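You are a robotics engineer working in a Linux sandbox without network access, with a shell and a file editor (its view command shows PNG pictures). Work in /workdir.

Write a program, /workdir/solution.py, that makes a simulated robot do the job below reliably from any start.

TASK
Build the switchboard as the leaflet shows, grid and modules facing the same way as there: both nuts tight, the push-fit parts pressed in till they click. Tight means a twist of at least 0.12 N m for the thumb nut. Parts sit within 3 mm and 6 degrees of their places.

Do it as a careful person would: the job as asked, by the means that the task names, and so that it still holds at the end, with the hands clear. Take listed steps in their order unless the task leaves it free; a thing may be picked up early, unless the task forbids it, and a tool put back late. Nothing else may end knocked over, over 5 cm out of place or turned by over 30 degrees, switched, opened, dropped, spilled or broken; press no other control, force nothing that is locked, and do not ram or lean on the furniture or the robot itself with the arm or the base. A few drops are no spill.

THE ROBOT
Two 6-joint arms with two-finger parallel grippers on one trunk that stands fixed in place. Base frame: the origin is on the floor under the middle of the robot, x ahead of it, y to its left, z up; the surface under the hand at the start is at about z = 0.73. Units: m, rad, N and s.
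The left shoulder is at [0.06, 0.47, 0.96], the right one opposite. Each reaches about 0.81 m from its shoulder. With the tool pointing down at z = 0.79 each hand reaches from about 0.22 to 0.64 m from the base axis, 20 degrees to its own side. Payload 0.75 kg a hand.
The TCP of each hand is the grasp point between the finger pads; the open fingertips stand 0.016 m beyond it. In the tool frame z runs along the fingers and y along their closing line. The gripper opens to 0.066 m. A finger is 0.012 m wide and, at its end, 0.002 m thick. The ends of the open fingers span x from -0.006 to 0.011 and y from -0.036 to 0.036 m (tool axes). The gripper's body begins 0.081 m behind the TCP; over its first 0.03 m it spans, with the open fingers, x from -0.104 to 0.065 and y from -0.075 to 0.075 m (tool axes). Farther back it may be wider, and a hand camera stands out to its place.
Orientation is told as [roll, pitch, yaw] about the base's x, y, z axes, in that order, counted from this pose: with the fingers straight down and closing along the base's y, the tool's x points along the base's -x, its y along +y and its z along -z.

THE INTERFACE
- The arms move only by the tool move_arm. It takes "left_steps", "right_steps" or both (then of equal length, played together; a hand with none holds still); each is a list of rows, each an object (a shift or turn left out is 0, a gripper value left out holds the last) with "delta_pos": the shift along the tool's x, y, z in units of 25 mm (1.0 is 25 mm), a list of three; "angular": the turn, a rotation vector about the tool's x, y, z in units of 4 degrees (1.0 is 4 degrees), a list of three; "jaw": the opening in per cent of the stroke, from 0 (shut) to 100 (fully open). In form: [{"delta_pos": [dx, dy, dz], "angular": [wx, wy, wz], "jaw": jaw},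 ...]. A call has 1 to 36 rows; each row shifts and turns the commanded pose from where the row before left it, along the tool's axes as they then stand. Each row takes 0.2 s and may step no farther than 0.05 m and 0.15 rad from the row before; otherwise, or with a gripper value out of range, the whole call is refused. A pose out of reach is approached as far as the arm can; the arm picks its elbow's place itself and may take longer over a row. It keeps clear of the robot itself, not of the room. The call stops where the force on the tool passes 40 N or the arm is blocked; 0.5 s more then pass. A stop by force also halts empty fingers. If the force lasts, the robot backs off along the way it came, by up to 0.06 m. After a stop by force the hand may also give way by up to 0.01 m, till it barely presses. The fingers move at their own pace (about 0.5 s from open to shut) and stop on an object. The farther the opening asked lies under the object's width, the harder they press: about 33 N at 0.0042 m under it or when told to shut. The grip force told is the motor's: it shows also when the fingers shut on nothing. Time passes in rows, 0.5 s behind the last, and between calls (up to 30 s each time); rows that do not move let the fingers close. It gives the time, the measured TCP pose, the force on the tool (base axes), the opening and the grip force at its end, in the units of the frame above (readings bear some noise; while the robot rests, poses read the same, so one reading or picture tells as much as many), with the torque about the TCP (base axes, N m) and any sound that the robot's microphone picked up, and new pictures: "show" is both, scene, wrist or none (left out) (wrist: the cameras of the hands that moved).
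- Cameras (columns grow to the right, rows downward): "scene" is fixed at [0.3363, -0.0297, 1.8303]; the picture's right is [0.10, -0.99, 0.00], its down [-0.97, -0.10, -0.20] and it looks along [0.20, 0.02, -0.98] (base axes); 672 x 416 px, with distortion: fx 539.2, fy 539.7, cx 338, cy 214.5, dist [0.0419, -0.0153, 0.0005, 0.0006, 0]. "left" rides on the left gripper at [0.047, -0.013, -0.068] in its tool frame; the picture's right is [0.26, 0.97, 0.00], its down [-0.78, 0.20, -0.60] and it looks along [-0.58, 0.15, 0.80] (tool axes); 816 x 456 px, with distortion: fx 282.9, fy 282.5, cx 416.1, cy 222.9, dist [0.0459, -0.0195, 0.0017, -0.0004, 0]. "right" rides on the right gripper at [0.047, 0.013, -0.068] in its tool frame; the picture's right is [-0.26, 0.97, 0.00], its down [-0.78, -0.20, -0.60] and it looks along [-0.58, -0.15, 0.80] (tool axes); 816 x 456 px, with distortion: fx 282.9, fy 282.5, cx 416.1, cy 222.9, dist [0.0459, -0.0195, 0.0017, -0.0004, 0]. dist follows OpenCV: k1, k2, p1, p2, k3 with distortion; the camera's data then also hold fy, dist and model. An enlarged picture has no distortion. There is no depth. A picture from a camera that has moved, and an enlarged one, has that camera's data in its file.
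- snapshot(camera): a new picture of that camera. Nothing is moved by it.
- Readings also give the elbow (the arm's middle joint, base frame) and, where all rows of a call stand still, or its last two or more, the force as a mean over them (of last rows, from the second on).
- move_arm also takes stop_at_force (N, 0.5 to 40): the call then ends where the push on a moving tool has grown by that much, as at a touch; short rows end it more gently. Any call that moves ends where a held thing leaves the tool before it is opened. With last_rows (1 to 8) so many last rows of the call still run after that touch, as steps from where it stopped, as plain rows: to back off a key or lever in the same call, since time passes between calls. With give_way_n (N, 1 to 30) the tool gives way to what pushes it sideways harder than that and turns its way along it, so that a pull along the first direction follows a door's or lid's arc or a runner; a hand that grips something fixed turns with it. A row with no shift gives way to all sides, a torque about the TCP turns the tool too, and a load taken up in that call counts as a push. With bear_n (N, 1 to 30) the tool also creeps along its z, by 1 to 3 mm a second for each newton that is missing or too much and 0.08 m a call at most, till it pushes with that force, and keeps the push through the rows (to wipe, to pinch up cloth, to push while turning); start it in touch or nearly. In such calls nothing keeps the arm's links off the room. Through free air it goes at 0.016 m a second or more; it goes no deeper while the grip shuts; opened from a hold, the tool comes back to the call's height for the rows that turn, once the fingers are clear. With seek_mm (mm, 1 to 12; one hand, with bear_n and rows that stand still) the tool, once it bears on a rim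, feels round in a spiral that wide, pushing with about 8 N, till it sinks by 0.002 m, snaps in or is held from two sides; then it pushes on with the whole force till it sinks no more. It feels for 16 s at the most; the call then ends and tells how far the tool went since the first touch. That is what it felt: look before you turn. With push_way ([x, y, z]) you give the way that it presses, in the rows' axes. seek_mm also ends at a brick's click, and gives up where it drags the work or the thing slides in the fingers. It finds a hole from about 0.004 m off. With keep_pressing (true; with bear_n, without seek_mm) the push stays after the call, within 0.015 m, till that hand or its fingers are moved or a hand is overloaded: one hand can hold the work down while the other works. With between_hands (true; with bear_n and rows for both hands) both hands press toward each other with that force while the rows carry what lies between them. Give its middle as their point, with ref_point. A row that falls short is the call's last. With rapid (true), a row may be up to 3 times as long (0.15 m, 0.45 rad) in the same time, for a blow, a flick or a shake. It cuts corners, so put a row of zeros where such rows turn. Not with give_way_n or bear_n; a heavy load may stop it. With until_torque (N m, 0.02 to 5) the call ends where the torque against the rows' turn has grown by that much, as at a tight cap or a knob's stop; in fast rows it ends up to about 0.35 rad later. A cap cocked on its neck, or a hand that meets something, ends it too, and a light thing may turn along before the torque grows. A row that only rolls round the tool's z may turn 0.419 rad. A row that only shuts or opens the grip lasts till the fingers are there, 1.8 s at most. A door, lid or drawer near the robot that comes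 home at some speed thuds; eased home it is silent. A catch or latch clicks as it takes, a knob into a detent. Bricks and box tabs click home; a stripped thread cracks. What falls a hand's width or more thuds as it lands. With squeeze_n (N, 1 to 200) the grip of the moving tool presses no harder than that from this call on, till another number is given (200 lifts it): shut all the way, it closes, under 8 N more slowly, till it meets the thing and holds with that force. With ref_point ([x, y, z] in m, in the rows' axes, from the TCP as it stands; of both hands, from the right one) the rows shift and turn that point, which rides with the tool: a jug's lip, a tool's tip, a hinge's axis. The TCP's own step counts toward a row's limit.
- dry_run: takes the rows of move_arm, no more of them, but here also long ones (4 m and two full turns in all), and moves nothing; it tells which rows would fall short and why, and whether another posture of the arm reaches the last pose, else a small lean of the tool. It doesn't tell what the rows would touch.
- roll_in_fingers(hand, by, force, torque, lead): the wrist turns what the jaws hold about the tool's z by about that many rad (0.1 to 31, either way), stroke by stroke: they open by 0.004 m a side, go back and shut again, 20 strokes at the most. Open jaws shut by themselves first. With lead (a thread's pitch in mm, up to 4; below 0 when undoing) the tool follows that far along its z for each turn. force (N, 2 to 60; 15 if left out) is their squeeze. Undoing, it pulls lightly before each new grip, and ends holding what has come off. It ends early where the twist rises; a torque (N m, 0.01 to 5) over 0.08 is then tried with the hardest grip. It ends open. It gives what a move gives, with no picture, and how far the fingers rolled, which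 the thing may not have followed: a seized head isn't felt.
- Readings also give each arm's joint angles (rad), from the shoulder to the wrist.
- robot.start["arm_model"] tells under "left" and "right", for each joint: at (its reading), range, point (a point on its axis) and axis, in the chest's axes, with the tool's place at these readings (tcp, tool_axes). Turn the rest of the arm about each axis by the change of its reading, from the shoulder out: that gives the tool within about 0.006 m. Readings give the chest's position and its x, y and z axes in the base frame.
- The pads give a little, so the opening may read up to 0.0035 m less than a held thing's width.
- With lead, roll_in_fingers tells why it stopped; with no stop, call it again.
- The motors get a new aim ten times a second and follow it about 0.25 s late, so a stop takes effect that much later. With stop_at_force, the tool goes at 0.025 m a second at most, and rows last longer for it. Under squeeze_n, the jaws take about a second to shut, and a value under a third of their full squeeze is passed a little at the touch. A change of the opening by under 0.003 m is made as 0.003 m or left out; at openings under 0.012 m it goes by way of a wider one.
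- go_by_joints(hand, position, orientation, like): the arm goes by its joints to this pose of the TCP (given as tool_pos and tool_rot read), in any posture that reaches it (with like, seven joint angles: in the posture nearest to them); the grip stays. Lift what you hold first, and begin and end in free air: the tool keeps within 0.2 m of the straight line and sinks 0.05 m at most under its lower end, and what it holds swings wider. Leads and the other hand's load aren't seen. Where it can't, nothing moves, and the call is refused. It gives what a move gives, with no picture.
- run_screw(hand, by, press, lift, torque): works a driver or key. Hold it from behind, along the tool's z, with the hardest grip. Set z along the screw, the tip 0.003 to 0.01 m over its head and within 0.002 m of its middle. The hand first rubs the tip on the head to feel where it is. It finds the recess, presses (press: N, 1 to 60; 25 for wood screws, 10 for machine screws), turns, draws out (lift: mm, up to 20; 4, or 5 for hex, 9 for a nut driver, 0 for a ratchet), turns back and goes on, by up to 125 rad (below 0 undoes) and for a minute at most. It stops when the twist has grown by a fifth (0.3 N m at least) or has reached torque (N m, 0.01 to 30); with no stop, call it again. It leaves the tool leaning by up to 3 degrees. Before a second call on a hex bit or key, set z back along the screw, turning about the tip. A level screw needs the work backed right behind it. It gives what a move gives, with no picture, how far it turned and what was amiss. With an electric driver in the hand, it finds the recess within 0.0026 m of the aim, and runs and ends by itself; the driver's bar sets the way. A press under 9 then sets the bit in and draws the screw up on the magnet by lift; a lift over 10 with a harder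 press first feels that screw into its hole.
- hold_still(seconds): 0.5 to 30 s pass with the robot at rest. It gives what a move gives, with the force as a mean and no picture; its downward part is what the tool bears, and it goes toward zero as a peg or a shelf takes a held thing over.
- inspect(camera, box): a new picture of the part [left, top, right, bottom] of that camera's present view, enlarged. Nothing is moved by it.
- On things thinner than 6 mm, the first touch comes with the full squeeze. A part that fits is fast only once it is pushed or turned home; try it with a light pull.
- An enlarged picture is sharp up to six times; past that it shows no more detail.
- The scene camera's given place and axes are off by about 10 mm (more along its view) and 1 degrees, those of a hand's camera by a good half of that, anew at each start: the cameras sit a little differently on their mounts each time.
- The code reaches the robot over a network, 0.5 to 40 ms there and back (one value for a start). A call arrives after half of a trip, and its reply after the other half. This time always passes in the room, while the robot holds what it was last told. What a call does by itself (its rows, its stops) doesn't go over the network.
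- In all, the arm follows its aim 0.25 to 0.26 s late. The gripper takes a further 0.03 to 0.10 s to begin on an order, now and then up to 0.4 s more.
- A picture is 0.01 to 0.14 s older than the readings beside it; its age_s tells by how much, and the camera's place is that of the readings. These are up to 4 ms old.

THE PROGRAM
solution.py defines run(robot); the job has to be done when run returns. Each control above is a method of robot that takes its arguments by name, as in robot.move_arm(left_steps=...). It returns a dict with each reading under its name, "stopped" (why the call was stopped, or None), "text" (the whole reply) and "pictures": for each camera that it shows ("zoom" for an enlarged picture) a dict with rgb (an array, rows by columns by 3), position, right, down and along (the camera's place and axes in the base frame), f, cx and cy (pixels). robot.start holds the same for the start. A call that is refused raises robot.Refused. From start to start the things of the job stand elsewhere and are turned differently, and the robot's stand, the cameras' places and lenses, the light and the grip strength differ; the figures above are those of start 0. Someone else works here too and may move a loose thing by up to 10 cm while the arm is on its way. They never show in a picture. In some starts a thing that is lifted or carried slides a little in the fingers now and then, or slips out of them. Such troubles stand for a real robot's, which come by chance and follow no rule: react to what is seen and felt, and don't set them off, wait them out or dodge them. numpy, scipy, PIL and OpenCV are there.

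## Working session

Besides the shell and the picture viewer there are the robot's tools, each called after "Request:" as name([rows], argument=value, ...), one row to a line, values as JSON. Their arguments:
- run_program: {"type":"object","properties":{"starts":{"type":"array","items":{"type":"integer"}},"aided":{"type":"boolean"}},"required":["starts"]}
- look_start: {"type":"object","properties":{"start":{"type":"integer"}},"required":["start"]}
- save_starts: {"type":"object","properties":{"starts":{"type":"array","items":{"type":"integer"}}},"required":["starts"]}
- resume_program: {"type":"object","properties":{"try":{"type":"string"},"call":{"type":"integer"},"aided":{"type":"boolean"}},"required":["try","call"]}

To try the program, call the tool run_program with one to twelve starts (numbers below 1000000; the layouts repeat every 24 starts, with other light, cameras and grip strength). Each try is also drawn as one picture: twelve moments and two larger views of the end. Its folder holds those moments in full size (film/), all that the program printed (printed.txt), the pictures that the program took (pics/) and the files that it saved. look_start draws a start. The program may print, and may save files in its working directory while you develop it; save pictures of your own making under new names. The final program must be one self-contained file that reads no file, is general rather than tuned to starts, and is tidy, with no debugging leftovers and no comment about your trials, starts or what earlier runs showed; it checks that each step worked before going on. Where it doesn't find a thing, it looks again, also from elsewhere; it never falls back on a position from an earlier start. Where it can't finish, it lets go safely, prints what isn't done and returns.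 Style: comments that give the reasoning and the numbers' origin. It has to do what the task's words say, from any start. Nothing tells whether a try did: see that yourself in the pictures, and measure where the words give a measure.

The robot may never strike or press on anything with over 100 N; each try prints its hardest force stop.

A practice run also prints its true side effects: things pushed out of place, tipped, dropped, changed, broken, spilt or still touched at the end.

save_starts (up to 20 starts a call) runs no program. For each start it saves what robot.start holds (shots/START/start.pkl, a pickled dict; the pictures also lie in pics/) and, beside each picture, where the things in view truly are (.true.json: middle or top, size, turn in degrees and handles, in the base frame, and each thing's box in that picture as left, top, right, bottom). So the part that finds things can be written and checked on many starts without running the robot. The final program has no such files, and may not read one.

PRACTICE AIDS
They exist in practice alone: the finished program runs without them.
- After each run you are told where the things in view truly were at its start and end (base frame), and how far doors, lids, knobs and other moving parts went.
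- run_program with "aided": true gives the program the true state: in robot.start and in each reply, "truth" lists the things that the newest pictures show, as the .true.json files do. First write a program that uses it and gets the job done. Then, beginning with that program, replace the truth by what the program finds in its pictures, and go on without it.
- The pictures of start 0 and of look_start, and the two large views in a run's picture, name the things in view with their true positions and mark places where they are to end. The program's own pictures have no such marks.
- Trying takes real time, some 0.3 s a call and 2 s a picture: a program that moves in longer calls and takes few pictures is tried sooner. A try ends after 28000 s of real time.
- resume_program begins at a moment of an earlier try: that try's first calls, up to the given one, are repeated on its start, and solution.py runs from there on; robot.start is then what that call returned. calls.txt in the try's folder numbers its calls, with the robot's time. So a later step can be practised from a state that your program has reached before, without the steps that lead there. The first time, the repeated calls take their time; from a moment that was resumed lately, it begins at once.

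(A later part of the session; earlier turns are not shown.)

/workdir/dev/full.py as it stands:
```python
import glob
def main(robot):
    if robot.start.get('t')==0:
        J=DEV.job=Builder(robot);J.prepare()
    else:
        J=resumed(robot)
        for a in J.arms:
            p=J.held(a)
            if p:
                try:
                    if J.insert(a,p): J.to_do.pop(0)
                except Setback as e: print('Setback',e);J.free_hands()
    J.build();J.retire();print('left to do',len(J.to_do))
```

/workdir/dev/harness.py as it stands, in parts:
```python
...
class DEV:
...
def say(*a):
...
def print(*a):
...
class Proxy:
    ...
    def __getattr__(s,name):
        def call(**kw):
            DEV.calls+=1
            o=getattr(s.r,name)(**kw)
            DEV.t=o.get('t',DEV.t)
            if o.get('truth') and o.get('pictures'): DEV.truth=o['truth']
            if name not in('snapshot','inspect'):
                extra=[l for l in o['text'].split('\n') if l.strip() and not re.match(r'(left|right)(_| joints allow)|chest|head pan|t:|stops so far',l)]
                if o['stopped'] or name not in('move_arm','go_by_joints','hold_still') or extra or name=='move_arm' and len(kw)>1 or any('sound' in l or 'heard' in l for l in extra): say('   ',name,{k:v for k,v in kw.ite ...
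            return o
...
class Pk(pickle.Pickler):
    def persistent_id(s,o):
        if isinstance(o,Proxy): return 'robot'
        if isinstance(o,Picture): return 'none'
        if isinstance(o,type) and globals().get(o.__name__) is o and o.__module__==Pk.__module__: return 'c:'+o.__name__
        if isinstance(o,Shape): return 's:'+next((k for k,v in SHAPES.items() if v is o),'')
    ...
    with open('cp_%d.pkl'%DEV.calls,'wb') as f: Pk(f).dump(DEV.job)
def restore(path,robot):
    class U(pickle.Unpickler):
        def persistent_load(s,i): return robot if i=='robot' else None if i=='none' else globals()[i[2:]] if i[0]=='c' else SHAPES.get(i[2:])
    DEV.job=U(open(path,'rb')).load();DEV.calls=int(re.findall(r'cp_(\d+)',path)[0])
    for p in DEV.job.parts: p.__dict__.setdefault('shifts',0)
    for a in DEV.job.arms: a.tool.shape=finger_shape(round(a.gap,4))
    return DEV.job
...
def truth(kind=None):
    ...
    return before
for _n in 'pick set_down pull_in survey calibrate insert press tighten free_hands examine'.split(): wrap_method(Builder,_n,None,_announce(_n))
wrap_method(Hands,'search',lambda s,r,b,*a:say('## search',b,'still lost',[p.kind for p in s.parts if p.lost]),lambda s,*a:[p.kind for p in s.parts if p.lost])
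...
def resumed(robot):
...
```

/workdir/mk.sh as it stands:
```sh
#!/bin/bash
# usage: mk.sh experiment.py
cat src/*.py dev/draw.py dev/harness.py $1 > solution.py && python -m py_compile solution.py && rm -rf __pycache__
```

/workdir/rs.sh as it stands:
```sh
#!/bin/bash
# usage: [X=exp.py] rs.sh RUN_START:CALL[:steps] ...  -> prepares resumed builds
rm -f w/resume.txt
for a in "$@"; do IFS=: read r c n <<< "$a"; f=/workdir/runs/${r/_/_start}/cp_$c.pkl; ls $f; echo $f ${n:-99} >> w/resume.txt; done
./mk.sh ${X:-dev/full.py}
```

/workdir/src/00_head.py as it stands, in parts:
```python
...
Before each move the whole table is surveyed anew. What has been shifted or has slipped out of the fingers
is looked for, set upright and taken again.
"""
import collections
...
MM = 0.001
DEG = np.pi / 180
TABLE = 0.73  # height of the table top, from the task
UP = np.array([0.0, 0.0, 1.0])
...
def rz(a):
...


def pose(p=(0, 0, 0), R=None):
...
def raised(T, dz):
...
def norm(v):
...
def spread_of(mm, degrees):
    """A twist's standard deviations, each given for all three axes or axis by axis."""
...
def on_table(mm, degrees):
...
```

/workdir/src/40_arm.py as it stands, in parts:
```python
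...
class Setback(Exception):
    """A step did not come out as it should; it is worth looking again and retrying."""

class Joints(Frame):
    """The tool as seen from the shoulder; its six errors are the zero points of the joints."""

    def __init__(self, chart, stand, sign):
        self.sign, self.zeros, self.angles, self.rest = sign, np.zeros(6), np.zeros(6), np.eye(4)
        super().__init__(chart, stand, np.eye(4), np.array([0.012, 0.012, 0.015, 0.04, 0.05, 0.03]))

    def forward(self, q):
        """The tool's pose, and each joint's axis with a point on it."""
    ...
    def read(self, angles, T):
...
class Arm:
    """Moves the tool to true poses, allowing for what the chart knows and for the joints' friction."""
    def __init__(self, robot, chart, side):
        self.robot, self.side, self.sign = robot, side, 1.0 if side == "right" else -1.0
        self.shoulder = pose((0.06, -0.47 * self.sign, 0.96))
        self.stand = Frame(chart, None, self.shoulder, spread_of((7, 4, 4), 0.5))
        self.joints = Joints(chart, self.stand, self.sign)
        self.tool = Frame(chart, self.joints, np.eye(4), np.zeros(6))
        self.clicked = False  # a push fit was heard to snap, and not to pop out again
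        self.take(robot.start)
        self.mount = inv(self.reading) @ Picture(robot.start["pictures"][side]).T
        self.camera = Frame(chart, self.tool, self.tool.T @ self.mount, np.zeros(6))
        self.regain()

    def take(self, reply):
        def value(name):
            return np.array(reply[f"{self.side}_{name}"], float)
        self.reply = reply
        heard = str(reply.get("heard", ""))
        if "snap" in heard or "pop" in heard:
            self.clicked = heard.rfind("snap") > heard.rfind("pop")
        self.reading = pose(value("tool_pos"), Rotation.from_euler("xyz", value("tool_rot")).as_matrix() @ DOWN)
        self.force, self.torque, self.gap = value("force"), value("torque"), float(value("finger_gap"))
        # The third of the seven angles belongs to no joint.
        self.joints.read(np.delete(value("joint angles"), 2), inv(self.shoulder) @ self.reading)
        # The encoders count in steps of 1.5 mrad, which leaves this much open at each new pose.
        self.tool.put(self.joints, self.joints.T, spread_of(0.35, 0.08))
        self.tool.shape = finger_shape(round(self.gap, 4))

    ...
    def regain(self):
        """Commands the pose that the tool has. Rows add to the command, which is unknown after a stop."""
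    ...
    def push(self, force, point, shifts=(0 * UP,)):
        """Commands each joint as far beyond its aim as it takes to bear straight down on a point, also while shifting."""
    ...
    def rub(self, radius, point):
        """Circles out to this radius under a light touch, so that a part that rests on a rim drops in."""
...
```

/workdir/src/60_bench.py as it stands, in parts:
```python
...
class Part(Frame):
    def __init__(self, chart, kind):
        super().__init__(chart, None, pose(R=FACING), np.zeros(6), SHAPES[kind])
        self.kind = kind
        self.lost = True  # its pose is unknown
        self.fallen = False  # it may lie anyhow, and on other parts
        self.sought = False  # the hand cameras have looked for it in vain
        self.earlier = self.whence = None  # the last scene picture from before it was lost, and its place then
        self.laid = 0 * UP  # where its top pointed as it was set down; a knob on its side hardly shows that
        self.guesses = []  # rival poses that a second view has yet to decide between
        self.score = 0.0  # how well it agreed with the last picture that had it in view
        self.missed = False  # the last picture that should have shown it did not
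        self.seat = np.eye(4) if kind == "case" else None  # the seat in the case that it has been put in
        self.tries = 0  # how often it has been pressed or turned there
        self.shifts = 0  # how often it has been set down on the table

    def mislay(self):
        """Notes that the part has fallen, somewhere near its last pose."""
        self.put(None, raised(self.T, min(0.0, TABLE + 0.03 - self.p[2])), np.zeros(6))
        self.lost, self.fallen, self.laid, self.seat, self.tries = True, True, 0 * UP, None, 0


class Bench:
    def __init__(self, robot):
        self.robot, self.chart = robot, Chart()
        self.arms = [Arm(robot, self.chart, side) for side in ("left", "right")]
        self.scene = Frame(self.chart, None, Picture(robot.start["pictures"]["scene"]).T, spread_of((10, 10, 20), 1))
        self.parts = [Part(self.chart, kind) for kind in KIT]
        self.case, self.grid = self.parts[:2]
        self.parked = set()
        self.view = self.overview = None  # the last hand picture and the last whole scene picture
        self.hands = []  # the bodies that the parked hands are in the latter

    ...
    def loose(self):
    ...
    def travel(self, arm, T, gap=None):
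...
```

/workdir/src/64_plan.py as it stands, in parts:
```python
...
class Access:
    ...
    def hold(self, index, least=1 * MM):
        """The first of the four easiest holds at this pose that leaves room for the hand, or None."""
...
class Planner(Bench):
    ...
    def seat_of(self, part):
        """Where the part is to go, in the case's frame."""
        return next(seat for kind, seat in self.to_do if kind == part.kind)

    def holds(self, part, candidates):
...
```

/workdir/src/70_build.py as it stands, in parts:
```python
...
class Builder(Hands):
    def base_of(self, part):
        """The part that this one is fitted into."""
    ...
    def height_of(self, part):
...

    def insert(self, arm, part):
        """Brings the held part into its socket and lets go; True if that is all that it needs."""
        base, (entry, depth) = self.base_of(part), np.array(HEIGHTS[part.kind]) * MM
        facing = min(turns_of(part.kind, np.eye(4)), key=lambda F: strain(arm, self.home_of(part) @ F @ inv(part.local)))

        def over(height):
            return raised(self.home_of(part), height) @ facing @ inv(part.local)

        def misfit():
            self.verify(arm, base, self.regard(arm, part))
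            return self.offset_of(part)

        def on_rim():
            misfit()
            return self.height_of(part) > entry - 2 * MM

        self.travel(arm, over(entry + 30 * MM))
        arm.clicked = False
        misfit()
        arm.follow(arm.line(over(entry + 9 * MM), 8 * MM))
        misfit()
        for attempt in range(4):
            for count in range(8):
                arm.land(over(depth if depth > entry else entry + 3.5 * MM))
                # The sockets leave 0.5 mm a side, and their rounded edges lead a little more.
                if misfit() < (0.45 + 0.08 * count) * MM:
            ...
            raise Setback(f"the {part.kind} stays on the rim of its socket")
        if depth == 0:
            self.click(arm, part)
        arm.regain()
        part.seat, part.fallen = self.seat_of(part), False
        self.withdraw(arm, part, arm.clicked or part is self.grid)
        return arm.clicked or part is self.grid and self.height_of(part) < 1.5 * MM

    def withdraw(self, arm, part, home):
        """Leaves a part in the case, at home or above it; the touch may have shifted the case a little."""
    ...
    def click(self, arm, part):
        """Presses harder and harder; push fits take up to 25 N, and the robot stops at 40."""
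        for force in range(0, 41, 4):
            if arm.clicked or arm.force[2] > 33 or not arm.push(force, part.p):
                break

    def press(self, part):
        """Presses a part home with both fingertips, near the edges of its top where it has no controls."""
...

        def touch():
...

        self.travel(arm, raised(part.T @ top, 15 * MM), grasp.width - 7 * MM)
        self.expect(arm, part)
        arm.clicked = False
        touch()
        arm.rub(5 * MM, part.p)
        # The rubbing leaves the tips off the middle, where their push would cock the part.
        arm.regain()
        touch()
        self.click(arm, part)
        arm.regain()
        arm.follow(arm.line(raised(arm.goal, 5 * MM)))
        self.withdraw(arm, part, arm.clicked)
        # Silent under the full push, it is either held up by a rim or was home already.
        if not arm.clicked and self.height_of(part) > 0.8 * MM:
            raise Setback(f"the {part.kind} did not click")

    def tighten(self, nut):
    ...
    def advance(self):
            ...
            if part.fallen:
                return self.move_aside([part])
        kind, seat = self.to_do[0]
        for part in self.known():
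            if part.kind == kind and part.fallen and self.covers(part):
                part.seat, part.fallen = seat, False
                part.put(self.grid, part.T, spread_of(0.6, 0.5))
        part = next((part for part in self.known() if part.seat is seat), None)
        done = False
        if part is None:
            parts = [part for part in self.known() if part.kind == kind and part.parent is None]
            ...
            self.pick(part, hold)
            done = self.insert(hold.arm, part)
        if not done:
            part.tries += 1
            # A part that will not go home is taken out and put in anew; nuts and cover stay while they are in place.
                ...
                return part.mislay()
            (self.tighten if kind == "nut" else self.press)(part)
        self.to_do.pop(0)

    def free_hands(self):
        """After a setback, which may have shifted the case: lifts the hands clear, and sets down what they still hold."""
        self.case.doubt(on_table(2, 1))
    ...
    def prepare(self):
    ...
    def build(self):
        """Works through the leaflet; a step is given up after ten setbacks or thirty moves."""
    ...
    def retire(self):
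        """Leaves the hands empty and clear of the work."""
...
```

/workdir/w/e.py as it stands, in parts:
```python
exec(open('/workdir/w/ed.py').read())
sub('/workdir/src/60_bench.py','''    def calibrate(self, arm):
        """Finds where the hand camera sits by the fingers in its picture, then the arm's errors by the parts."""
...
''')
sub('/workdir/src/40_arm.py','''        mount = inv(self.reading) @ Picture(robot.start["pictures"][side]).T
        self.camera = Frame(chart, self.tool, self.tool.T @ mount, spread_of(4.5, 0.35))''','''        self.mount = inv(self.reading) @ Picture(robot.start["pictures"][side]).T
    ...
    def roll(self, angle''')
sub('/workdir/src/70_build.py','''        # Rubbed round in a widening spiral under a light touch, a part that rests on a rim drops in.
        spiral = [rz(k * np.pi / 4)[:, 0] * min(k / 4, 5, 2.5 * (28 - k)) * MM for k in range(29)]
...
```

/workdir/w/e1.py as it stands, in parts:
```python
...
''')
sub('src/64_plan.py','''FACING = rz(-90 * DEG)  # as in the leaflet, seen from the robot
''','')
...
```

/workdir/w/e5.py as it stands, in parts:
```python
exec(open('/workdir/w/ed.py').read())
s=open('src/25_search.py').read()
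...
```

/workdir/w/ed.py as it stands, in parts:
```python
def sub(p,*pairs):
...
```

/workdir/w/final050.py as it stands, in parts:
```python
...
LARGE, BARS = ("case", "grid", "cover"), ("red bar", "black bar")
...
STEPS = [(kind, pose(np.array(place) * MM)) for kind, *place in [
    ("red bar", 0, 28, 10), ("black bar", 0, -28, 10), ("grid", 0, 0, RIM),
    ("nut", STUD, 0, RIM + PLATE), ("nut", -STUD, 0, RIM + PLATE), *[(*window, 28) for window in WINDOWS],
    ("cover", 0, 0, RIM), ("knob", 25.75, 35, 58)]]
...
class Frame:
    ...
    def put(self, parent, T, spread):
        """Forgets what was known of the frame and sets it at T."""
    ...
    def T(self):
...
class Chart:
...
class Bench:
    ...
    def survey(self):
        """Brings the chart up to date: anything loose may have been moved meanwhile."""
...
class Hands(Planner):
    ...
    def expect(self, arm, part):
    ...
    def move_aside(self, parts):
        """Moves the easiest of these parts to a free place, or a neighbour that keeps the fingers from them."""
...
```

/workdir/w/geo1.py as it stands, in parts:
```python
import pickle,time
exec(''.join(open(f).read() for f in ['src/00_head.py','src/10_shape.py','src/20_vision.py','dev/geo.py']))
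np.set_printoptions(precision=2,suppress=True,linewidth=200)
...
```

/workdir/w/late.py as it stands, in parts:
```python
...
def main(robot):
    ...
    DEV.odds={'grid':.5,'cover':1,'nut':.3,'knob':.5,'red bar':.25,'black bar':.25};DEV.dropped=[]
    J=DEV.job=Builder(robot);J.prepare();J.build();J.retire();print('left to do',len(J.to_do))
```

```bash
cd /workdir && python - <<'EOF'
exec(open('/workdir/w/ed.py').read())
sub('src/00_head.py',
'''is looked for, set upright and taken again.
''','''is looked for, set upright and taken again; what is heard to pop loose is pressed home again.
''')
sub('src/40_arm.py',
'''        self.clicked = False  # a push fit was heard to snap, and not to pop out again
''','',
'''        heard = str(reply.get("heard", ""))
        if "snap" in heard or "pop" in heard:
            self.clicked = heard.rfind("snap") > heard.rfind("pop")
''','',
'''class Joints(Frame):''','''class Listener:
    """The robot, with a count of the push fits that are fast: each snaps as it takes, and pops as it lets go."""

    def __init__(self, robot):
        self.robot, self.start, self.Refused = robot, robot.start, robot.Refused
        self.fast = self.pops = 0

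    def __getattr__(self, control):
        def call(**arguments):
            reply = getattr(self.robot, control)(**arguments)
            heard = str(reply.get("heard", ""))
            self.fast += heard.count("snap") - heard.count("pop")
            self.pops += heard.count("pop")
            return reply
        return call


class Joints(Frame):''')
sub('src/60_bench.py',
'''        self.tries = 0  # how often it has been pressed or turned there
''','''        self.tries = 0  # how often it has been pressed or turned there
        self.home = False  # it has gone all the way into that seat
''',
'''        self.lost, self.fallen, self.laid, self.seat, self.tries = True, True, 0 * UP, None, 0
''','''        self.lost, self.fallen, self.laid = True, True, 0 * UP
        self.seat, self.tries, self.home = None, 0, False
''',
'''        self.robot, self.chart = robot, Chart()
        self.arms = [Arm(robot, self.chart, side)''','''        self.robot, self.chart = Listener(robot), Chart()
        self.arms = [Arm(self.robot, self.chart, side)''')
sub('src/64_plan.py',
'''        """Where the part is to go, in the case's frame."""
        return next(seat for kind, seat in self.to_do if kind == part.kind)
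''','''        """Where the part is or is to go, in the case's frame."""
        return part.seat if part.home else next(seat for kind, seat in self.to_do if kind == part.kind)
''')
sub('src/70_build.py',
'''    def insert(self, arm, part):
        """Brings the held part into its socket and lets go; True if that is all that it needs."""
''','''    def fitted(self):
        """The push fits that have been pressed home."""
        return [part for part in self.parts if part.home and part.kind not in ("grid", "nut")]

    def popped(self):
        return self.robot.fast < len(self.fitted())

    def clicked(self, part):
        """Whether this part is fast. A snap alone does not tell: it may be that of a neighbour that takes hold again."""
        return self.robot.fast >= len({part, *self.fitted()})

    def insert(self, arm, part):
        """Brings the held part into its socket, presses it home if the grasp allows that, and lets go."""
''',
'''        self.travel(arm, over(entry + 30 * MM))
        arm.clicked = False
''','''        self.travel(arm, over(entry + 30 * MM))
        # No snap that has been heard so far can be this part's.
        self.robot.fast = min(self.robot.fast, len(self.fitted()))
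''',
'''        if depth == 0:
            self.click(arm, part)
''','''        if depth == 0 and not self.popped():
            self.click(arm, part)
''',
'''        self.withdraw(arm, part, arm.clicked or part is self.grid)
        return arm.clicked or part is self.grid and self.height_of(part) < 1.5 * MM
''','''        self.withdraw(arm, part, self.clicked(part) or part is self.grid)
        part.home = self.clicked(part) or part is self.grid and self.height_of(part) < 1.5 * MM
''',
'''        """Presses harder and harder; push fits take up to 25 N, and the robot stops at 40."""
        for force in range(0, 41, 4):
            if arm.clicked or arm.force[2] > 33 or not arm.push(force, part.p):
''','''        """Presses harder and harder until something is heard; push fits take up to 25 N, and the robot stops at 40."""
        before = self.robot.fast
        for force in range(0, 41, 4):
            if self.clicked(part) or self.robot.fast != before or arm.force[2] > 33 or not arm.push(force, part.p):
''',
'''        self.travel(arm, raised(part.T @ top, 15 * MM), grasp.width - 7 * MM)
        self.expect(arm, part)
        arm.clicked = False
        touch()
        arm.rub(5 * MM, part.p)
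        # The rubbing leaves the tips off the middle, where their push would cock the part.
        arm.regain()
        touch()
''','''        # The flat of the knob's top is 5 mm narrower than the knob, and too small to rub on.
        knob = part.kind == "knob"
        self.travel(arm, raised(part.T @ top, 15 * MM), grasp.width - (7 + 5 * knob) * MM)
        self.expect(arm, part)
        if not part.home and not knob:
            touch()
            arm.rub(5 * MM, part.p)
            # The rubbing leaves the tips off the middle, where their push would cock the part.
            arm.regain()
        touch()
''',
'''        self.withdraw(arm, part, arm.clicked)
        # Silent under the full push, it is either held up by a rim or was home already.
        if not arm.clicked and self.height_of(part) > 0.8 * MM:
            raise Setback(f"the {part.kind} did not click")
''','''        self.withdraw(arm, part, part.home or self.clicked(part))
        # Silent under the full push, it is either held up by a rim or was home already.
        if not self.clicked(part) and self.height_of(part) > 0.8 * MM:
            raise Setback(f"the {part.kind} did not click")

    def secure(self):
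        """A part that has popped loose looks no different, so one after the other is pressed until the count is right."""
        print("A part has popped loose.")
        pops, work = self.robot.pops, self.to_do[0][1][:3, 3]
        # The cover takes up every jolt of the modules, so it comes first; then the parts nearest to the last work.
        for part in sorted(self.fitted(), key=lambda part: (part.kind != "cover", norm(part.seat[:3, 3] - work))):
            if self.popped() and (part.kind not in BARS or self.grid.seat is None):
                self.press(part)
            if self.robot.pops > pops:
                raise Setback(f"there was another pop as the {part.kind} was pressed")
        if self.popped():
            print("It was not found; all parts within reach have stood the full push.")
            self.robot.fast = len(self.fitted())
''',
'''                return self.move_aside([part])
        kind, seat = self.to_do[0]
''','''                return self.move_aside([part])
        if self.popped():
            return self.secure()
        kind, seat = self.to_do[0]
''',
'''        done = False
''','',
'''            done = self.insert(hold.arm, part)
        if not done:
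''','''            self.insert(hold.arm, part)
        if not part.home and not self.popped():
''',
'''            (self.tighten if kind == "nut" else self.press)(part)
        self.to_do.pop(0)
''','''            (self.tighten if kind == "nut" else self.press)(part)
            part.home = True
        if not self.popped():
            self.to_do.pop(0)
''')
sub('dev/harness.py',
'''        if isinstance(o,Proxy): return 'robot'
''','''        if isinstance(o,Proxy): return 'robot'
        if isinstance(o,Listener): return 'L:%d'%o.fast
''',
'''def restore(path,robot):
    class U(pickle.Unpickler):
        def persistent_load(s,i): return robot''','''def restore(path,robot):
    ear=Listener(robot)
    class U(pickle.Unpickler):
        def persistent_load(s,i):
            if i[0]=='L': ear.fast=int(i[2:])
            return ear if i[0]=='L' or i=='robot' else robot''',
'''            if name not in('snapshot','inspect'):
''','''            if name in('snapshot','inspect') and o.get('heard'): say('   ',name,'PICTURE heard:',o['heard'])
            if name not in('snapshot','inspect'):
''',
'''tighten free_hands examine'.split()''','''tighten free_hands examine secure'.split()''')
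sub('dev/full.py','''                    if J.insert(a,p): J.to_do.pop(0)
''','''                    J.insert(a,p)
''','''print('left to do',len(J.to_do))''','''truth('cover knob');print('left to do',len(J.to_do),'fast',J.robot.fast,'pops',J.robot.pops,[(t['name'][:9],t['foot_top_z']) for t in DEV.truth if 'cover' in t['name'] or 'knob' in t['name']])''')
EOF
cat > w/pop2.py <<'EOF'
def main(robot):
    J=DEV.job=Builder(robot);truth()
    t=next(t for t in DEV.truth if 'case' in t['name'])
    J.case.put(None,pose((*t['centre'][:2],TABLE),rz(t['yaw']*DEG)),on_table(1,0.5));J.case.lost=False
    for kind,seat in STEPS:
        p=next(p for p in J.parts if p.kind==kind and p.lost)
        p.seat=seat;p.lost=False;p.home=kind!='knob';p.put(J.base_of(p),J.case.T@seat,spread_of(0.5,0.3))
    J.to_do=STEPS[-1:];J.robot.fast=11
    J.prepare();J.build();J.retire()
    truth('cover knob');print('left to do',len(J.to_do),'fast',J.robot.fast,'pops',J.robot.pops,[(t['name'][:9],t['foot_top_z']) for t in DEV.truth if 'cover' in t['name'] or 'knob' in t['name']])
EOF
./mk.sh w/pop2.py; grep -n "insert\|left to do" w/slip.py w/late.py; sed -n '/    def advance/,/    def free_hands/p' src/70_build.py
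```

```text
w/slip.py:17:    J=DEV.job=Builder(robot);J.prepare();J.build();J.retire();print('left to do',len(J.to_do))
w/late.py:2:_insert=Builder.insert
w/late.py:3:def insert(J,arm,part):
w/late.py:13:    return _insert(J,arm,part)
w/late.py:14:Builder.insert=insert
w/late.py:18:    J=DEV.job=Builder(robot);J.prepare();J.build();J.retire();print('left to do',len(J.to_do))
    def advance(self):
        """Does the leaflet's next step, or one thing that has to come before it."""
        for part in self.loose():
            if part.fallen:
                return self.move_aside([part])
        if self.popped():
            return self.secure()
        kind, seat = self.to_do[0]
        for part in self.known():
            if part.kind == kind and part.fallen and self.covers(part):
                part.seat, part.fallen = seat, False
                part.put(self.grid, part.T, spread_of(0.6, 0.5))
        part = next((part for part in self.known() if part.seat is seat), None)
        if part is None:
            parts = [part for part in self.known() if part.kind == kind and part.parent is None]
            if not parts or self.case.lost or self.case.missed:
                raise Setback(f"the {'case' if parts else kind} is not to be seen")
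            for large in self.case, parts[0]:
                if large.kind in LARGE and self.is_far(large):
                    others = self.in_the_way(large)
                    return self.move_aside(others) if others else self.pull_in(large)
            options = [(hold, part) for part in parts for hold in self.holds(part, self.fitting_holds(part))[:1]]
            hold, part = min(options, key=lambda option: option[0].cost, default=(None, None))
            if not hold or hold.cost > 5:
                return self.move_aside(parts)
            self.pick(part, hold)
            self.insert(hold.arm, part)
        if not part.home and not self.popped():
            part.tries += 1
            # A part that will not go home is taken out and put in anew; nuts and cover stay while they are in place.
            if part.tries > 2 and (part.missed or not (kind == "nut" or self.covers(part))):
                return part.mislay()
            (self.tighten if kind == "nut" else self.press)(part)
            part.home = True
        if not self.popped():
            self.to_do.pop(0)

    def free_hands(self):
```

Request:
resume_program(try="054_start102", call=1307, aided=true)

```text
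start 102: the program ran to its end; ended at 1322 s after 0 calls; force stops 0; side effects: none; picture: runs/057_start102/film.png
truly, at the start (base frame, m): switchboard case middle [0.628, -0.015, 0.755], turned -85.0 degrees; module grid middle [0.72, 0.224, 0.737], turned -88.0 degrees; red terminal bar middle [0.486, 0.022, 0.738], turned -118.0 degrees; black terminal bar middle [0.45, -0.08, 0.738], turned -96.0 degrees; thumb nut middle [0.411, -0.014, 0.735], turned -85.0 degrees; thumb nut middle [0.396, -0.139, 0.735], turned -93.0 degrees; pilot module middle [0.549, -0.287, 0.746], turned -72.0 degrees; switch module middle [0.482, 0.209, 0.747], turned -89.0 degrees; switch module middle [0.569, 0.264, 0.747], turned -64.0 degrees; fan regulator middle [0.581, -0.196, 0.749], turned -89.0 degrees; fuse module middle [0.566, -0.338, 0.746], turned -109.0 degrees; switch module middle [0.578, 0.205, 0.747], turned -87.0 degrees; outlet module middle [0.399, 0.266, 0.745], turned -116.0 degrees; outlet module middle [0.455, 0.142, 0.745], turned -101.0 degrees; switch module middle [0.539, 0.158, 0.747], turned -84.0 degrees; regulator knob middle [0.446, -0.214, 0.737], turned -85.0 degrees
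truly, at the end (base frame, m): switchboard case middle [0.347, 0.0, 0.755], turned -88.0 degrees; module grid middle [0.348, 0.001, 0.773], turned -88.0 degrees; pilot module middle [0.381, 0.064, 0.774], turned -88.0 degrees; switch module middle [0.381, 0.038, 0.775], turned -88.0 degrees; switch module middle [0.382, 0.013, 0.775], turned -89.0 degrees; fan regulator middle [0.383, -0.024, 0.777], turned -88.0 degrees; fuse module middle [0.384, -0.061, 0.775], turned -88.0 degrees; switch module middle [0.314, -0.063, 0.775], turned -89.0 degrees; outlet module middle [0.313, -0.025, 0.773], turned -88.0 degrees; outlet module middle [0.312, 0.024, 0.773], turned -88.0 degrees; switch module middle [0.311, 0.062, 0.775], turned -88.0 degrees; regulator knob middle [0.383, -0.024, 0.796], turned -52.0 degrees; cover plate middle [0.347, 0.0, 0.777], turned -88.0 degrees
.start["pictures"][side]).T
                                             ~~~~~~~~~~~~~~~~~~~~~~~^^^^^^
KeyError: 'left'
```

```bash
cd /workdir && sed -i 's/^    J=DEV.job=Builder(robot);truth()/    robot.start=dict(robot.start,pictures={c:robot.snapshot(camera=c)["pictures"][c] for c in ("left","right","scene")})\n&/' w/pop2.py && ./mk.sh w/pop2.py
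```

```text
(no output)
```

Request:
resume_program(try="054_start102", call=1307, aided=true)

```text
start 102: the program ran to its end; ended at 1892 s after 311 calls; force stops 0; side effects: none; picture: runs/058_start102/film.png
truly, at the start (base frame, m): switchboard case middle [0.628, -0.015, 0.755], turned -85.0 degrees; module grid middle [0.72, 0.224, 0.737], turned -88.0 degrees; red terminal bar middle [0.486, 0.022, 0.738], turned -118.0 degrees; black terminal bar middle [0.45, -0.08, 0.738], turned -96.0 degrees; thumb nut middle [0.411, -0.014, 0.735], turned -85.0 degrees; thumb nut middle [0.396, -0.139, 0.735], turned -93.0 degrees; pilot module middle [0.549, -0.287, 0.746], turned -72.0 degrees; switch module middle [0.482, 0.209, 0.747], turned -89.0 degrees; switch module middle [0.569, 0.264, 0.747], turned -64.0 degrees; fan regulator middle [0.581, -0.196, 0.749], turned -89.0 degrees; fuse module middle [0.566, -0.338, 0.746], turned -109.0 degrees; switch module middle [0.578, 0.205, 0.747], turned -87.0 degrees; outlet module middle [0.399, 0.266, 0.745], turned -116.0 degrees; outlet module middle [0.455, 0.142, 0.745], turned -101.0 degrees; switch module middle [0.539, 0.158, 0.747], turned -84.0 degrees; regulator knob middle [0.446, -0.214, 0.737], turned -85.0 degrees
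truly, at the end (base frame, m): switchboard case middle [0.347, 0.0, 0.755], turned -88.0 degrees; module grid middle [0.348, 0.001, 0.773], turned -88.0 degrees; pilot module middle [0.381, 0.064, 0.774], turned -88.0 degrees; switch module middle [0.381, 0.038, 0.775], turned -88.0 degrees; switch module middle [0.382, 0.013, 0.775], turned -88.0 degrees; fan regulator middle [0.383, -0.024, 0.777], turned -88.0 degrees; fuse module middle [0.384, -0.061, 0.775], turned -88.0 degrees; switch module middle [0.314, -0.063, 0.775], turned -89.0 degrees; outlet module middle [0.313, -0.025, 0.773], turned -88.0 degrees; outlet module middle [0.312, 0.024, 0.773], turned -88.0 degrees; switch module middle [0.311, 0.062, 0.775], turned -88.0 degrees; regulator knob middle [0.383, -0.024, 0.796], turned -52.0 degrees; cover plate middle [0.347, 0.0, 0.777], turned -88.0 degrees
A part has popped loose.
left to do 1 fast 12 pops 0 [('regulator', [0.789, 0.803]), ('cover pla', [0.766, 0.788])]
```

```bash
cd /workdir && cat > w/snd.sh <<'EOF'
#!/bin/bash
grep -E "heard|REL|TRUTH|## (press|secure|insert|pick)|=====|PRINT|${2:-xxxx}" runs/$1/out.txt | sed 's/dq .*//; s/trim.*//; s/Tz.*//; s/err \[[^]]*\]//; s/  */ /g' | cut -c1-130
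EOF
chmod +x w/snd.sh; w/snd.sh 058_start102 " 1 tip"
```

```text
 11 1329.8 l 1 tip [330.3 489.8 140.2] F [2.8 0. 0.2] 
 13 1333.7 l 1 tip [330.3 489.7 140.2] F [ 2.7 1.8 -0.2] 
 15 1334.7 l 1 tip [330.3 489.5 140.2] F [2.5 0.6 0.1] 
 21 1342.8 r 1 tip [ 331.5 -489.8 139.5] F [ 2.5 0.1 -0.9] 
 23 1346.4 r 1 tip [ 331.8 -489.8 139.5] F [ 4. -0.7 -1. ] 
 25 1347.4 r 1 tip [ 331.1 -490.1 139.5] F [ 1.5 -0.2 -0.7] 
 35 1362.4 ===== advance 15 knob
 35 1362.4 ## secure
 35 1362.4 PRINT A part has popped loose.
 35 1362.4 ## press cover@(347,0)
 37 1367.4 REL cover [ 0.6 -0.7 -0.2 -0.1 -0.1 -0. ]
 45 1374.8 l 1 tip [348.1 2.6 58.9] F [-0.1 -0.6 2.1] 
 46 1375.5 l 1 tip [348.2 2.5 58.8] F [-2.1 1.6 9. ] 
 47 1376.2 l 1 tip [348.4 2.5 58.8] F [-2. 0.2 12.2] 
 48 1377.0 l 1 tip [348.4 2.6 58.8] F [-1.9 1.8 18.5] 
 49 1377.7 l 1 tip [348.4 2.7 58.9] F [ 0. -0.9 18.2] 
 50 1378.4 move_arm {} | None | heard: snap
 50 1378.4 l 1 tip [348.4 2.7 58.9] F [-1. 0. 23.2] 
 52 1379.9 l 1 tip [348.8 2.4 66.1] F [ 0.5 1.1 -1.6] 
 53 1380.8 l 1 tip [348.9 2.1 68.4] F [ 0. 0.5 -1.6] 
 55 1383.3 l 1 tip [349.9 1.7 108.2] F [-0.5 1.8 -1.8] 
 56 1383.3 REL cover [ 0.2 -0.7 -0. 0. -0. -0. ]
 56 1383.3 TRUTH cover plate [0.347, 0.0, 0.777] -88.0 0 [0.766, 0.788]
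 60 1387.5 ===== advance 15 knob
 60 1387.5 ## press knob@(384,-21)
 62 1392.6 PRINT Setback: the knob is not where it was.
 63 1394.1 r 1 tip [391.5 -26.1 93.8] F [-4.3 -5.1 -0.1] 
 64 1395.7 ===== freed
 68 1399.6 ===== advance 15 knob
 68 1399.6 ## press knob@(385,-23)
 70 1404.3 PRINT Setback: the knob is not where it was.
 71 1405.8 r 1 tip [383.3 -23.5 84.5] F [0.6 1. 1.8] 
 72 1407.3 ===== freed
 76 1411.2 ===== advance 15 knob
 111 1485.0 ===== advance 15 knob
 111 1485.0 PRINT Setback: the knob is not to be seen.
 112 1486.1 r 1 tip [ 280.4 -419.7 129.4] F [ 2.7 1.1 -0.5] 
 113 1487.6 ===== freed
 149 1562.6 ===== advance 15 knob
 149 1562.6 PRINT Setback: the knob is not to be seen.
 150 1563.8 r 1 tip [ 280.7 -420. 130. ] F [ 3.6 0.6 -1.2] 
 151 1565.3 ===== freed
 162 1574.3 ===== advance 15 knob
 162 1574.3 ## pick knob@(384,-26) right c4.0 lean38 w23
 164 1588.7 PRINT Setback: the knob is not where it was.
 165 1590.1 r 1 tip [366.5 -30.4 115.7] F [1.1 2.2 0.9] 
 166 1591.6 ===== freed
 201 1670.9 ===== advance 15 knob
 201 1670.9 PRINT Setback: the knob is not to be seen.
 202 1672.0 r 1 tip [ 280.1 -420.7 129.8] F [ 3.1 0.6 -0.3] 
 203 1673.6 ===== freed
 215 1682.9 ===== advance 15 knob
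 215 1682.9 ## pick knob@(382,-20) right c3.3 lean8 w23
 217 1694.4 PRINT Setback: the knob is not where it was.
 218 1695.7 r 1 tip [383.1 -20.6 112.8] F [0.4 1.1 1.5] 
 219 1697.2 ===== freed
 255 1769.7 ===== advance 15 knob
 255 1769.7 PRINT Setback: the knob is not to be seen.
 256 1770.8 r 1 tip [ 280. -419.8 129.5] F [ 3.5 0.5 -1.3] 
 257 1772.3 ===== freed
 268 1782.0 ===== advance 15 knob
 268 1782.0 ## pick knob@(388,-13) right c3.4 lean8 w23
 270 1798.8 PRINT Setback: the knob is not where it was.
 271 1800.1 r 1 tip [389.2 -13.3 115.9] F [ 1.9 2.7 -1.3] 
 272 1801.7 ===== freed
 307 1887.8 ===== advance 15 knob
 307 1887.8 PRINT Setback: the knob is not to be seen.
 308 1889.0 r 1 tip [ 278.9 -421.2 128.9] F [ 2.9 -0.2 -0.2] 
 309 1890.5 ===== freed
 311 1891.8 TRUTH regulator knob [0.383, -0.024, 0.796] -52.0 0 [0.789, 0.803]
 311 1891.8 TRUTH cover plate [0.347, 0.0, 0.777] -88.0 0 [0.766, 0.788]
 311 1891.8 PRINT left to do 1 fast 12 pops 0 [('regulator', [0.789, 0.803]), ('cover pla', [0.766, 0.788])]
 311 1891.8 ===== end
```

```bash
cd /workdir && grep -E " look " runs/058_start102/out.txt | sed 's/  */ /g' | cut -c1-200 | sed -n 1,32p; cat w/ld.py; cat dev/draw.py; ls runs/058_start102/v00*
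```

```text
 10 1328.3 look [ 0.3 15.1 2.1 0.7 -0.6 0.2] cas:57 cov:77 out:95 out:91 reg:92 swi:93 swi:93 swi:96 swi:94 pil:87 fus:90 kno:90
 12 1329.8 look [-0. -0.1 0.1 -0.3 0.1 0.1] fin:98
 14 1333.7 look [-0. 0. 0. -0.1 0.1 -0. ] fin:99
 16 1334.7 look [-0. 0. -0. -0.1 0. -0. ] fin:98
 18 1338.0 look [-0.2 -0.9 0.2 -2.8 -0. -0.3] cov:85 reg:37 swi:92 swi:45 pil:81 fus:30 kno:21
 20 1341.6 look [-0.2 0.5 -0.5 -0.4 -0.1 -0.2] cas:52 cov:90
 22 1342.8 look [ 0.1 0.3 0.6 0.2 0.1 -0.6] fin:99
 24 1346.4 look [-0. 0. -0. -0. 0.1 -0. ] fin:99
 26 1347.4 look [ 0. 0. -0. 0. 0.1 -0. ] fin:98
 29 1354.7 look [-7.5 -8.5 -5.9 -2. 2.7 -0.3] cov:1 reg:1 swi:0 fus:11 kno:58
 31 1358.2 look [-0. 0. 0. 0. 0. 0.] cas:23 cov:9 reg:0 swi:2 swi:0 pil:0
 34 1362.4 look [ 1. 2.8 -0.7 -0.2 0.1 0.1] cas:62 cov:78 out:93 out:91 reg:92 swi:91 swi:95 swi:97 swi:89 pil:88 fus:88 kno:88
 37 1367.4 look [-2.9 -0.3 2. -0.8 -0.1 0.1] cov:58 out:52 out:38 reg:37 swi:62 swi:64 pil:12 fus:59 kno:0
 37 1367.4 look [-0. -0.1 -0.1 0.1 -0. 0. ] cov:68 out:90 out:94 reg:94 swi:96 swi:95 pil:81 fus:87 kno:87
 56 1383.3 look [ 0. -0. -0.1 0.1 0. 0. ] cov:71 out:97 out:91 reg:93 swi:97 swi:96 swi:90 pil:93 fus:94 kno:79
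 59 1387.5 look [-1.8 0.9 -1.2 -0. -0.1 -0.1] cas:62 cov:55 out:37 out:39 reg:28 swi:38 swi:36 swi:29 swi:26 pil:29 fus:26 kno:25
 62 1392.6 look [ 8.8 -2.8 16.7 -1.4 -1.4 2.3] cov:6 out:10 out:0 reg:5 swi:59 swi:68 swi:0 pil:4 fus:9 kno:10
 62 1392.6 look [ 0.6 0.4 -5.7 1.9 -0. 0.4] cov:13 out:47 reg:30 swi:47 swi:51 swi:5 pil:1 fus:39 kno:8
 67 1399.6 look [-0.5 0.2 -0.3 -0.1 0. 0.2] cas:64 cov:78 out:93 out:95 reg:92 swi:93 swi:91 swi:95 swi:91 pil:86 fus:86 kno:88
 70 1404.3 look [-0. 0. 0. 0. 0. 0.] cov:16 out:14 out:25 reg:12 swi:40 swi:3 fus:7 kno:5
 70 1404.3 look [-0. 0. 0. 0. 0. 0.] cov:34 out:23 out:21 reg:20 swi:27 swi:3 fus:42 kno:6
 75 1411.2 look [ 0.3 0.6 -0.1 -0. 0. 0. ] cas:63 cov:78 out:94 out:90 reg:91 swi:93 swi:92 swi:95 swi:90 pil:85 fus:88 kno:90
 78 1411.2 look [ 0.3 0.4 -0. -0. 0. 0. ] cas:63 cov:78 out:94 out:91 reg:68 swi:93 swi:92 swi:98 swi:91 pil:87 fus:87
 84 1411.2 look [ 0.2 0.3 -0. -0. 0. 0. ] cas:63 cov:78 out:94 out:90 reg:92 swi:93 swi:92 swi:99 swi:91 pil:87 fus:87 kno:90
 86 1422.0 look [-0. -0. 0. 0. 0. 0.] cas:30 cov:11 out:12 out:9 reg:21 swi:6 swi:19 swi:0 swi:5 pil:4 fus:14
 86 1422.0 look [-0. -0. 0. 0. 0. 0.] cas:30 cov:10 out:12 out:8 reg:22 swi:6 swi:19 swi:0 swi:7 pil:4 fus:14
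 89 1436.5 look [-0.1 0.3 -0.2 0.1 0. 0. ] cov:88 reg:59 swi:90 swi:91 pil:80 fus:87
 92 1444.9 look [0. 0. 0. 0. 0. 0.] cov:0 reg:0 swi:0 fus:0
 95 1452.3 look [ 0.4 -0.2 0.3 -0.1 -0.1 0.1] cas:50 cov:90
 98 1461.3 look [-0. 0. 0. 0. 0. 0.] cas:1 cov:0 reg:0 swi:0 swi:0 pil:0
 101 1469.4 look [ 0.1 -0.3 -0.5 0.1 0.1 0.1] cas:77 cov:85 out:96 out:97 reg:54 swi:90 swi:91 swi:97 swi:91 pil:80 fus:60
 104 1475.8 look [0. 0. 0. 0. 0. 0.] cas:10 cov:7 out:3 out:20 reg:0 swi:0 swi:0 swi:0 swi:6 pil:0 fus:0
import os,sys,glob
os.chdir('/workdir/w')
src=''.join(open(f).read() for f in sorted(glob.glob('/workdir/src/*.py')))+open('/workdir/dev/draw.py').read()+open('/workdir/dev/harness.py').read()
exec(compile(src,'sol','exec'))
print=builtins.print
def cp(run,call): return restore('/workdir/runs/%s/cp_%d.pkl'%(run.replace('_','_start'),call),None)
def overlay(pic,edges,D=np.zeros(6),agree=None,k=1,im=None):
    if im is None: im=cv2.resize(pic.rgb.astype(np.uint8)[:,:,::-1],None,fx=k,fy=k,interpolation=cv2.INTER_CUBIC)
    if not len(edges): return im
    _,px,nr=edges.placed(D)
    if agree is None:
        _,off,clear=edges.measure(D,3);agree=clear*(abs(off)<1.2)
    for i,(p,n) in enumerate(zip(px,nr)):
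        p=(p+.5)*k-.5;t=np.array([n[1],-n[0]])*1.5
        c=(0,255,0) if agree[i]>.5 else (0,0,255)
        if np.abs(p).max()<5000: cv2.line(im,tuple(np.round((p-t)*16).astype(int)),tuple(np.round((p+t)*16).astype(int)),c,1,cv2.LINE_AA,4)
    return im
def tile(ims,n,size=None):
    if size: ims=[cv2.resize(i,size,interpolation=cv2.INTER_AREA) for i in ims]
    ims=list(ims)
    while len(ims)%n: ims.append(ims[0]*0)
    return np.vstack([np.hstack(ims[i:i+n]) for i in range(0,len(ims),n)])
U6=np.array([1e3]*3+[57.3]*3)
def short(n):
    for k in ('case','grid','cover','knob','nut','outlet','regulator','switch m','pilot','fuse'):
        if k in n: return k.split()[0]
    return n.split()[0]+' bar'
def truth_bodies(tr):
    return [(short(t['name']),pose([*t['centre'][:2],t.get('foot_top_z',[TABLE])[0]],rz(t.get('yaw',0)*DEG))) for t in tr if short(t['name']) in SHAPES]
runs/058_start102/v0010.jpg
runs/058_start102/v0012.jpg
runs/058_start102/v0014.jpg
runs/058_start102/v0016.jpg
runs/058_start102/v0018.jpg
runs/058_start102/v0020.jpg
runs/058_start102/v0022.jpg
runs/058_start102/v0024.jpg
runs/058_start102/v0026.jpg
runs/058_start102/v0029.jpg
runs/058_start102/v0031.jpg
runs/058_start102/v0034.jpg
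runs/058_start102/v0037.jpg
runs/058_start102/v0056.jpg
runs/058_start102/v0059.jpg
runs/058_start102/v0062.jpg
runs/058_start102/v0067.jpg
runs/058_start102/v0070.jpg
runs/058_start102/v0075.jpg
runs/058_start102/v0078.jpg
runs/058_start102/v0084.jpg
runs/058_start102/v0086.jpg
runs/058_start102/v0089.jpg
runs/058_start102/v0092.jpg
runs/058_start102/v0095.jpg
runs/058_start102/v0098.jpg
```

View /workdir/runs/058_start102/v0062.jpg

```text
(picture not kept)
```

```bash
cd /workdir && sed -i 's/^    J.prepare();J.build/    LOOKOUTS[:0]=[(0.3,0.33,70),(0.3,0.2,60)]\n&/' w/pop2.py && ./mk.sh w/pop2.py
```

```text
(no output)
```

Request:
resume_program(try="054_start102", call=1307, aided=true)

```text
start 102: the program ran to its end; ended at 1406 s after 81 calls; force stops 0; side effects: none; picture: runs/059_start102/film.png
truly, at the start (base frame, m): switchboard case middle [0.628, -0.015, 0.755], turned -85.0 degrees; module grid middle [0.72, 0.224, 0.737], turned -88.0 degrees; red terminal bar middle [0.486, 0.022, 0.738], turned -118.0 degrees; black terminal bar middle [0.45, -0.08, 0.738], turned -96.0 degrees; thumb nut middle [0.411, -0.014, 0.735], turned -85.0 degrees; thumb nut middle [0.396, -0.139, 0.735], turned -93.0 degrees; pilot module middle [0.549, -0.287, 0.746], turned -72.0 degrees; switch module middle [0.482, 0.209, 0.747], turned -89.0 degrees; switch module middle [0.569, 0.264, 0.747], turned -64.0 degrees; fan regulator middle [0.581, -0.196, 0.749], turned -89.0 degrees; fuse module middle [0.566, -0.338, 0.746], turned -109.0 degrees; switch module middle [0.578, 0.205, 0.747], turned -87.0 degrees; outlet module middle [0.399, 0.266, 0.745], turned -116.0 degrees; outlet module middle [0.455, 0.142, 0.745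], turned -101.0 degrees; switch module middle [0.539, 0.158, 0.747], turned -84.0 degrees; regulator knob middle [0.446, -0.214, 0.737], turned -85.0 degrees
truly, at the end (base frame, m): switchboard case middle [0.347, 0.0, 0.755], turned -88.0 degrees; module grid middle [0.348, 0.001, 0.773], turned -88.0 degrees; pilot module middle [0.381, 0.064, 0.774], turned -88.0 degrees; switch module middle [0.381, 0.038, 0.775], turned -88.0 degrees; switch module middle [0.382, 0.013, 0.775], turned -88.0 degrees; fan regulator middle [0.383, -0.024, 0.777], turned -88.0 degrees; fuse module middle [0.384, -0.061, 0.775], turned -88.0 degrees; switch module middle [0.314, -0.063, 0.775], turned -89.0 degrees; outlet module middle [0.313, -0.025, 0.773], turned -88.0 degrees; outlet module middle [0.312, 0.024, 0.773], turned -88.0 degrees; switch module middle [0.311, 0.062, 0.775], turned -88.0 degrees; regulator knob middle [0.383, -0.024, 0.795], turned -52.0 degrees; cover plate middle [0.347, 0.0, 0.777], turned -88.0 degrees
A part has popped loose.
left to do 0 fast 13 pops 1 [('regulator', [0.788, 0.802]), ('cover pla', [0.766, 0.788])]
```

```bash
cd /workdir && w/snd.sh 059_start102 " 1 tip" | tail -n +7 | head -50; grep -E " look " runs/059_start102/out.txt | sed 's/  */ /g' | cut -c1-200 | sed -n 5,20p
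```

```text
 35 1356.4 ===== advance 15 knob
 35 1356.4 ## secure
 35 1356.4 PRINT A part has popped loose.
 35 1356.4 ## press cover@(346,0)
 37 1361.8 REL cover [ 0.7 -0.7 -0.4 -0.1 0. 0. ]
 42 1366.2 l 1 tip [346.2 0.3 58.7] F [-0.1 0.9 2.8] 
 43 1367.0 l 1 tip [346.5 -0. 58.5] F [-1.1 0.4 14.7] 
 44 1367.7 l 1 tip [346.6 0. 58.5] F [-1.5 0.7 16.3] 
 45 1368.4 l 1 tip [346.6 0.1 58.6] F [-1.2 0.8 18.9] 
 46 1369.1 move_arm {} | None | heard: snap
 46 1369.1 l 1 tip [346.6 0.2 58.6] F [ 0.3 -1. 21.7] 
 48 1370.6 move_arm {} | None | heard: pop
 48 1370.6 l 1 tip [347.2 -0.9 65.1] F [-0.2 1.1 -2.8] 
 49 1371.5 move_arm {'squeeze_n': 200} | None | heard: snap
 49 1371.5 l 1 tip [347.2 -0.5 66.2] F [ 0.1 0.5 -1.5] 
 51 1374.0 l 1 tip [347.6 -1.1 107.4] F [ 0.5 1.2 -1.1] 
 52 1374.0 REL cover [ 0.2 -0.7 -0. -0. -0. -0. ]
 52 1374.0 TRUTH cover plate [0.347, 0.0, 0.777] -88.0 0 [0.766, 0.788]
 52 1374.0 PRINT Setback: there was another pop as the cover was pressed.
 53 1375.1 l 1 tip [347.8 -1.4 108.9] F [-0.6 1.4 -2.6] 
 54 1376.7 ===== freed
 58 1380.6 ===== advance 15 knob
 58 1380.6 ## press knob@(383,-22)
 60 1385.7 REL knob [-0.3 0.2 0.9 -0.1 -0.1 -0. ]
 68 1392.8 r 1 tip [383.7 -21.8 73.3] F [0.3 1.2 1.7] 
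 69 1393.5 r 1 tip [383.8 -21.8 73.1] F [ 0. -1.1 7.8] 
 70 1394.3 r 1 tip [383.5 -22.2 72.8] F [ 0.9 0. 12.3] 
 71 1395.0 r 1 tip [383. -22.4 72.7] F [ 0.6 -0.7 14.8] 
 72 1395.7 r 1 tip [383.1 -22.6 72.6] F [ 2.5 3.6 19.3] 
 73 1396.4 move_arm {} | None | heard: snap
 73 1396.4 r 1 tip [383.4 -22.4 72.2] F [ 0.4 0.4 19.5] 
 75 1398.0 r 1 tip [383.1 -22.7 76.1] F [-1. 0.1 -1. ] 
 76 1398.9 r 1 tip [384.4 -21. 80. ] F [ 2.5 3.6 -1.6] 
 78 1401.3 r 1 tip [383.2 -22.9 117. ] F [-0.2 -1.1 -2.6] 
 79 1401.3 REL knob [ 0.1 0.1 -0. 0. 0. -0. ]
 79 1401.3 TRUTH regulator knob [0.383, -0.024, 0.795] -52.0 0 [0.788, 0.802]
 81 1405.5 TRUTH regulator knob [0.383, -0.024, 0.795] -52.0 0 [0.788, 0.802]
 81 1405.5 TRUTH cover plate [0.347, 0.0, 0.777] -88.0 0 [0.766, 0.788]
 81 1405.5 PRINT left to do 0 fast 13 pops 1 [('regulator', [0.788, 0.802]), ('cover pla', [0.766, 0.788])]
 81 1405.5 ===== end
 18 1337.2 look [-3. -1.7 2.3 -2.3 -1.3 0.3] cas:82 cov:86 out:95 out:97 reg:99 swi:85 swi:97 swi:96 swi:93 pil:84 fus:87 kno:90
 20 1339.4 look [-0.8 -0.4 -1.8 -0.2 0. -0.1] cas:75 cov:81 out:95 out:96 reg:95 swi:91 swi:91 swi:97 pil:90 fus:91 kno:90
 22 1340.6 look [ 0.1 0.3 0.7 0.2 0.1 -0.6] fin:99
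 24 1344.0 look [-0. 0. -0. -0. 0.1 -0. ] fin:99
 26 1345.0 look [ 0. 0. -0. 0. 0.1 -0. ] fin:98
 29 1351.0 look [ 4. 2.6 1.2 1.3 -2.7 -3.5] cas:53 cov:45 out:65 out:96 reg:97 swi:87 swi:64 swi:96 pil:79 fus:88 kno:94
 31 1353.4 look [-5. 0.6 -0.9 -0. -0.1 -0.1] cas:59 cov:70 out:94 out:94 reg:89 swi:91 swi:93 swi:95 swi:91 pil:88 fus:70 kno:93
 34 1356.4 look [-2.1 -0.6 -0.7 -0. -0.1 0.1] cas:73 cov:78 out:93 out:89 reg:88 swi:91 swi:90 swi:97 swi:87 pil:86 fus:87 kno:88
 37 1361.8 look [ 2. -0.6 -0.9 -0.2 0.2 -0.3] cov:69 out:95 out:92 reg:96 swi:96 swi:97 pil:84 fus:83 kno:86
 52 1374.0 look [ 0. -0. -0.2 -0. 0. -0. ] cov:60 out:97 out:91 reg:94 swi:97 swi:97 swi:90 pil:92 fus:94 kno:81
 57 1380.6 look [-0.4 0. -0.3 -0. -0. -0. ] cas:76 cov:78 out:95 out:92 reg:91 swi:91 swi:92 swi:94 swi:90 pil:85 fus:86 kno:87
 60 1385.7 look [ 1. 2.1 -2. 0.2 -0.1 -0. ] cov:70 out:95 out:84 reg:97 swi:94 swi:89 fus:87 kno:73
 79 1401.3 look [-0. -0. 0.5 0. -0.1 -0. ] cov:74 out:97 out:97 reg:76 swi:90 swi:89 swi:92 pil:91 fus:92 kno:80
```

```bash
cd /workdir && cat > w/pop3.py <<'EOF'
def main(robot):
    J=resumed(robot)
    def state(tag):
        truth();print(tag,'fast',J.robot.fast,'pops',J.robot.pops,[(t['name'][:5],t['foot_top_z'][1]) for t in DEV.truth if 'cover' in t['name'] or 'knob' in t['name']])
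    for k in range(10): J.robot.hold_still(seconds=30)
    state('after 300 s')
    J.to_do=STEPS[-1:]
    for k in range(16):
        p=J.parts[2] if k%2==0 else next(p for p in J.parts if p.kind=='knob')
        f=J.robot.fast;J.robot.fast-=1
        J.survey();J.press(p);J.robot.fast+=1
        if J.robot.fast!=f or J.robot.pops: state('%d %s'%(k,p.kind));J.robot.pops=0
    state('end')
EOF
X=w/pop3.py ./rs.sh 059_102:81
```

```text
/workdir/runs/059_start102/cp_81.pkl
```

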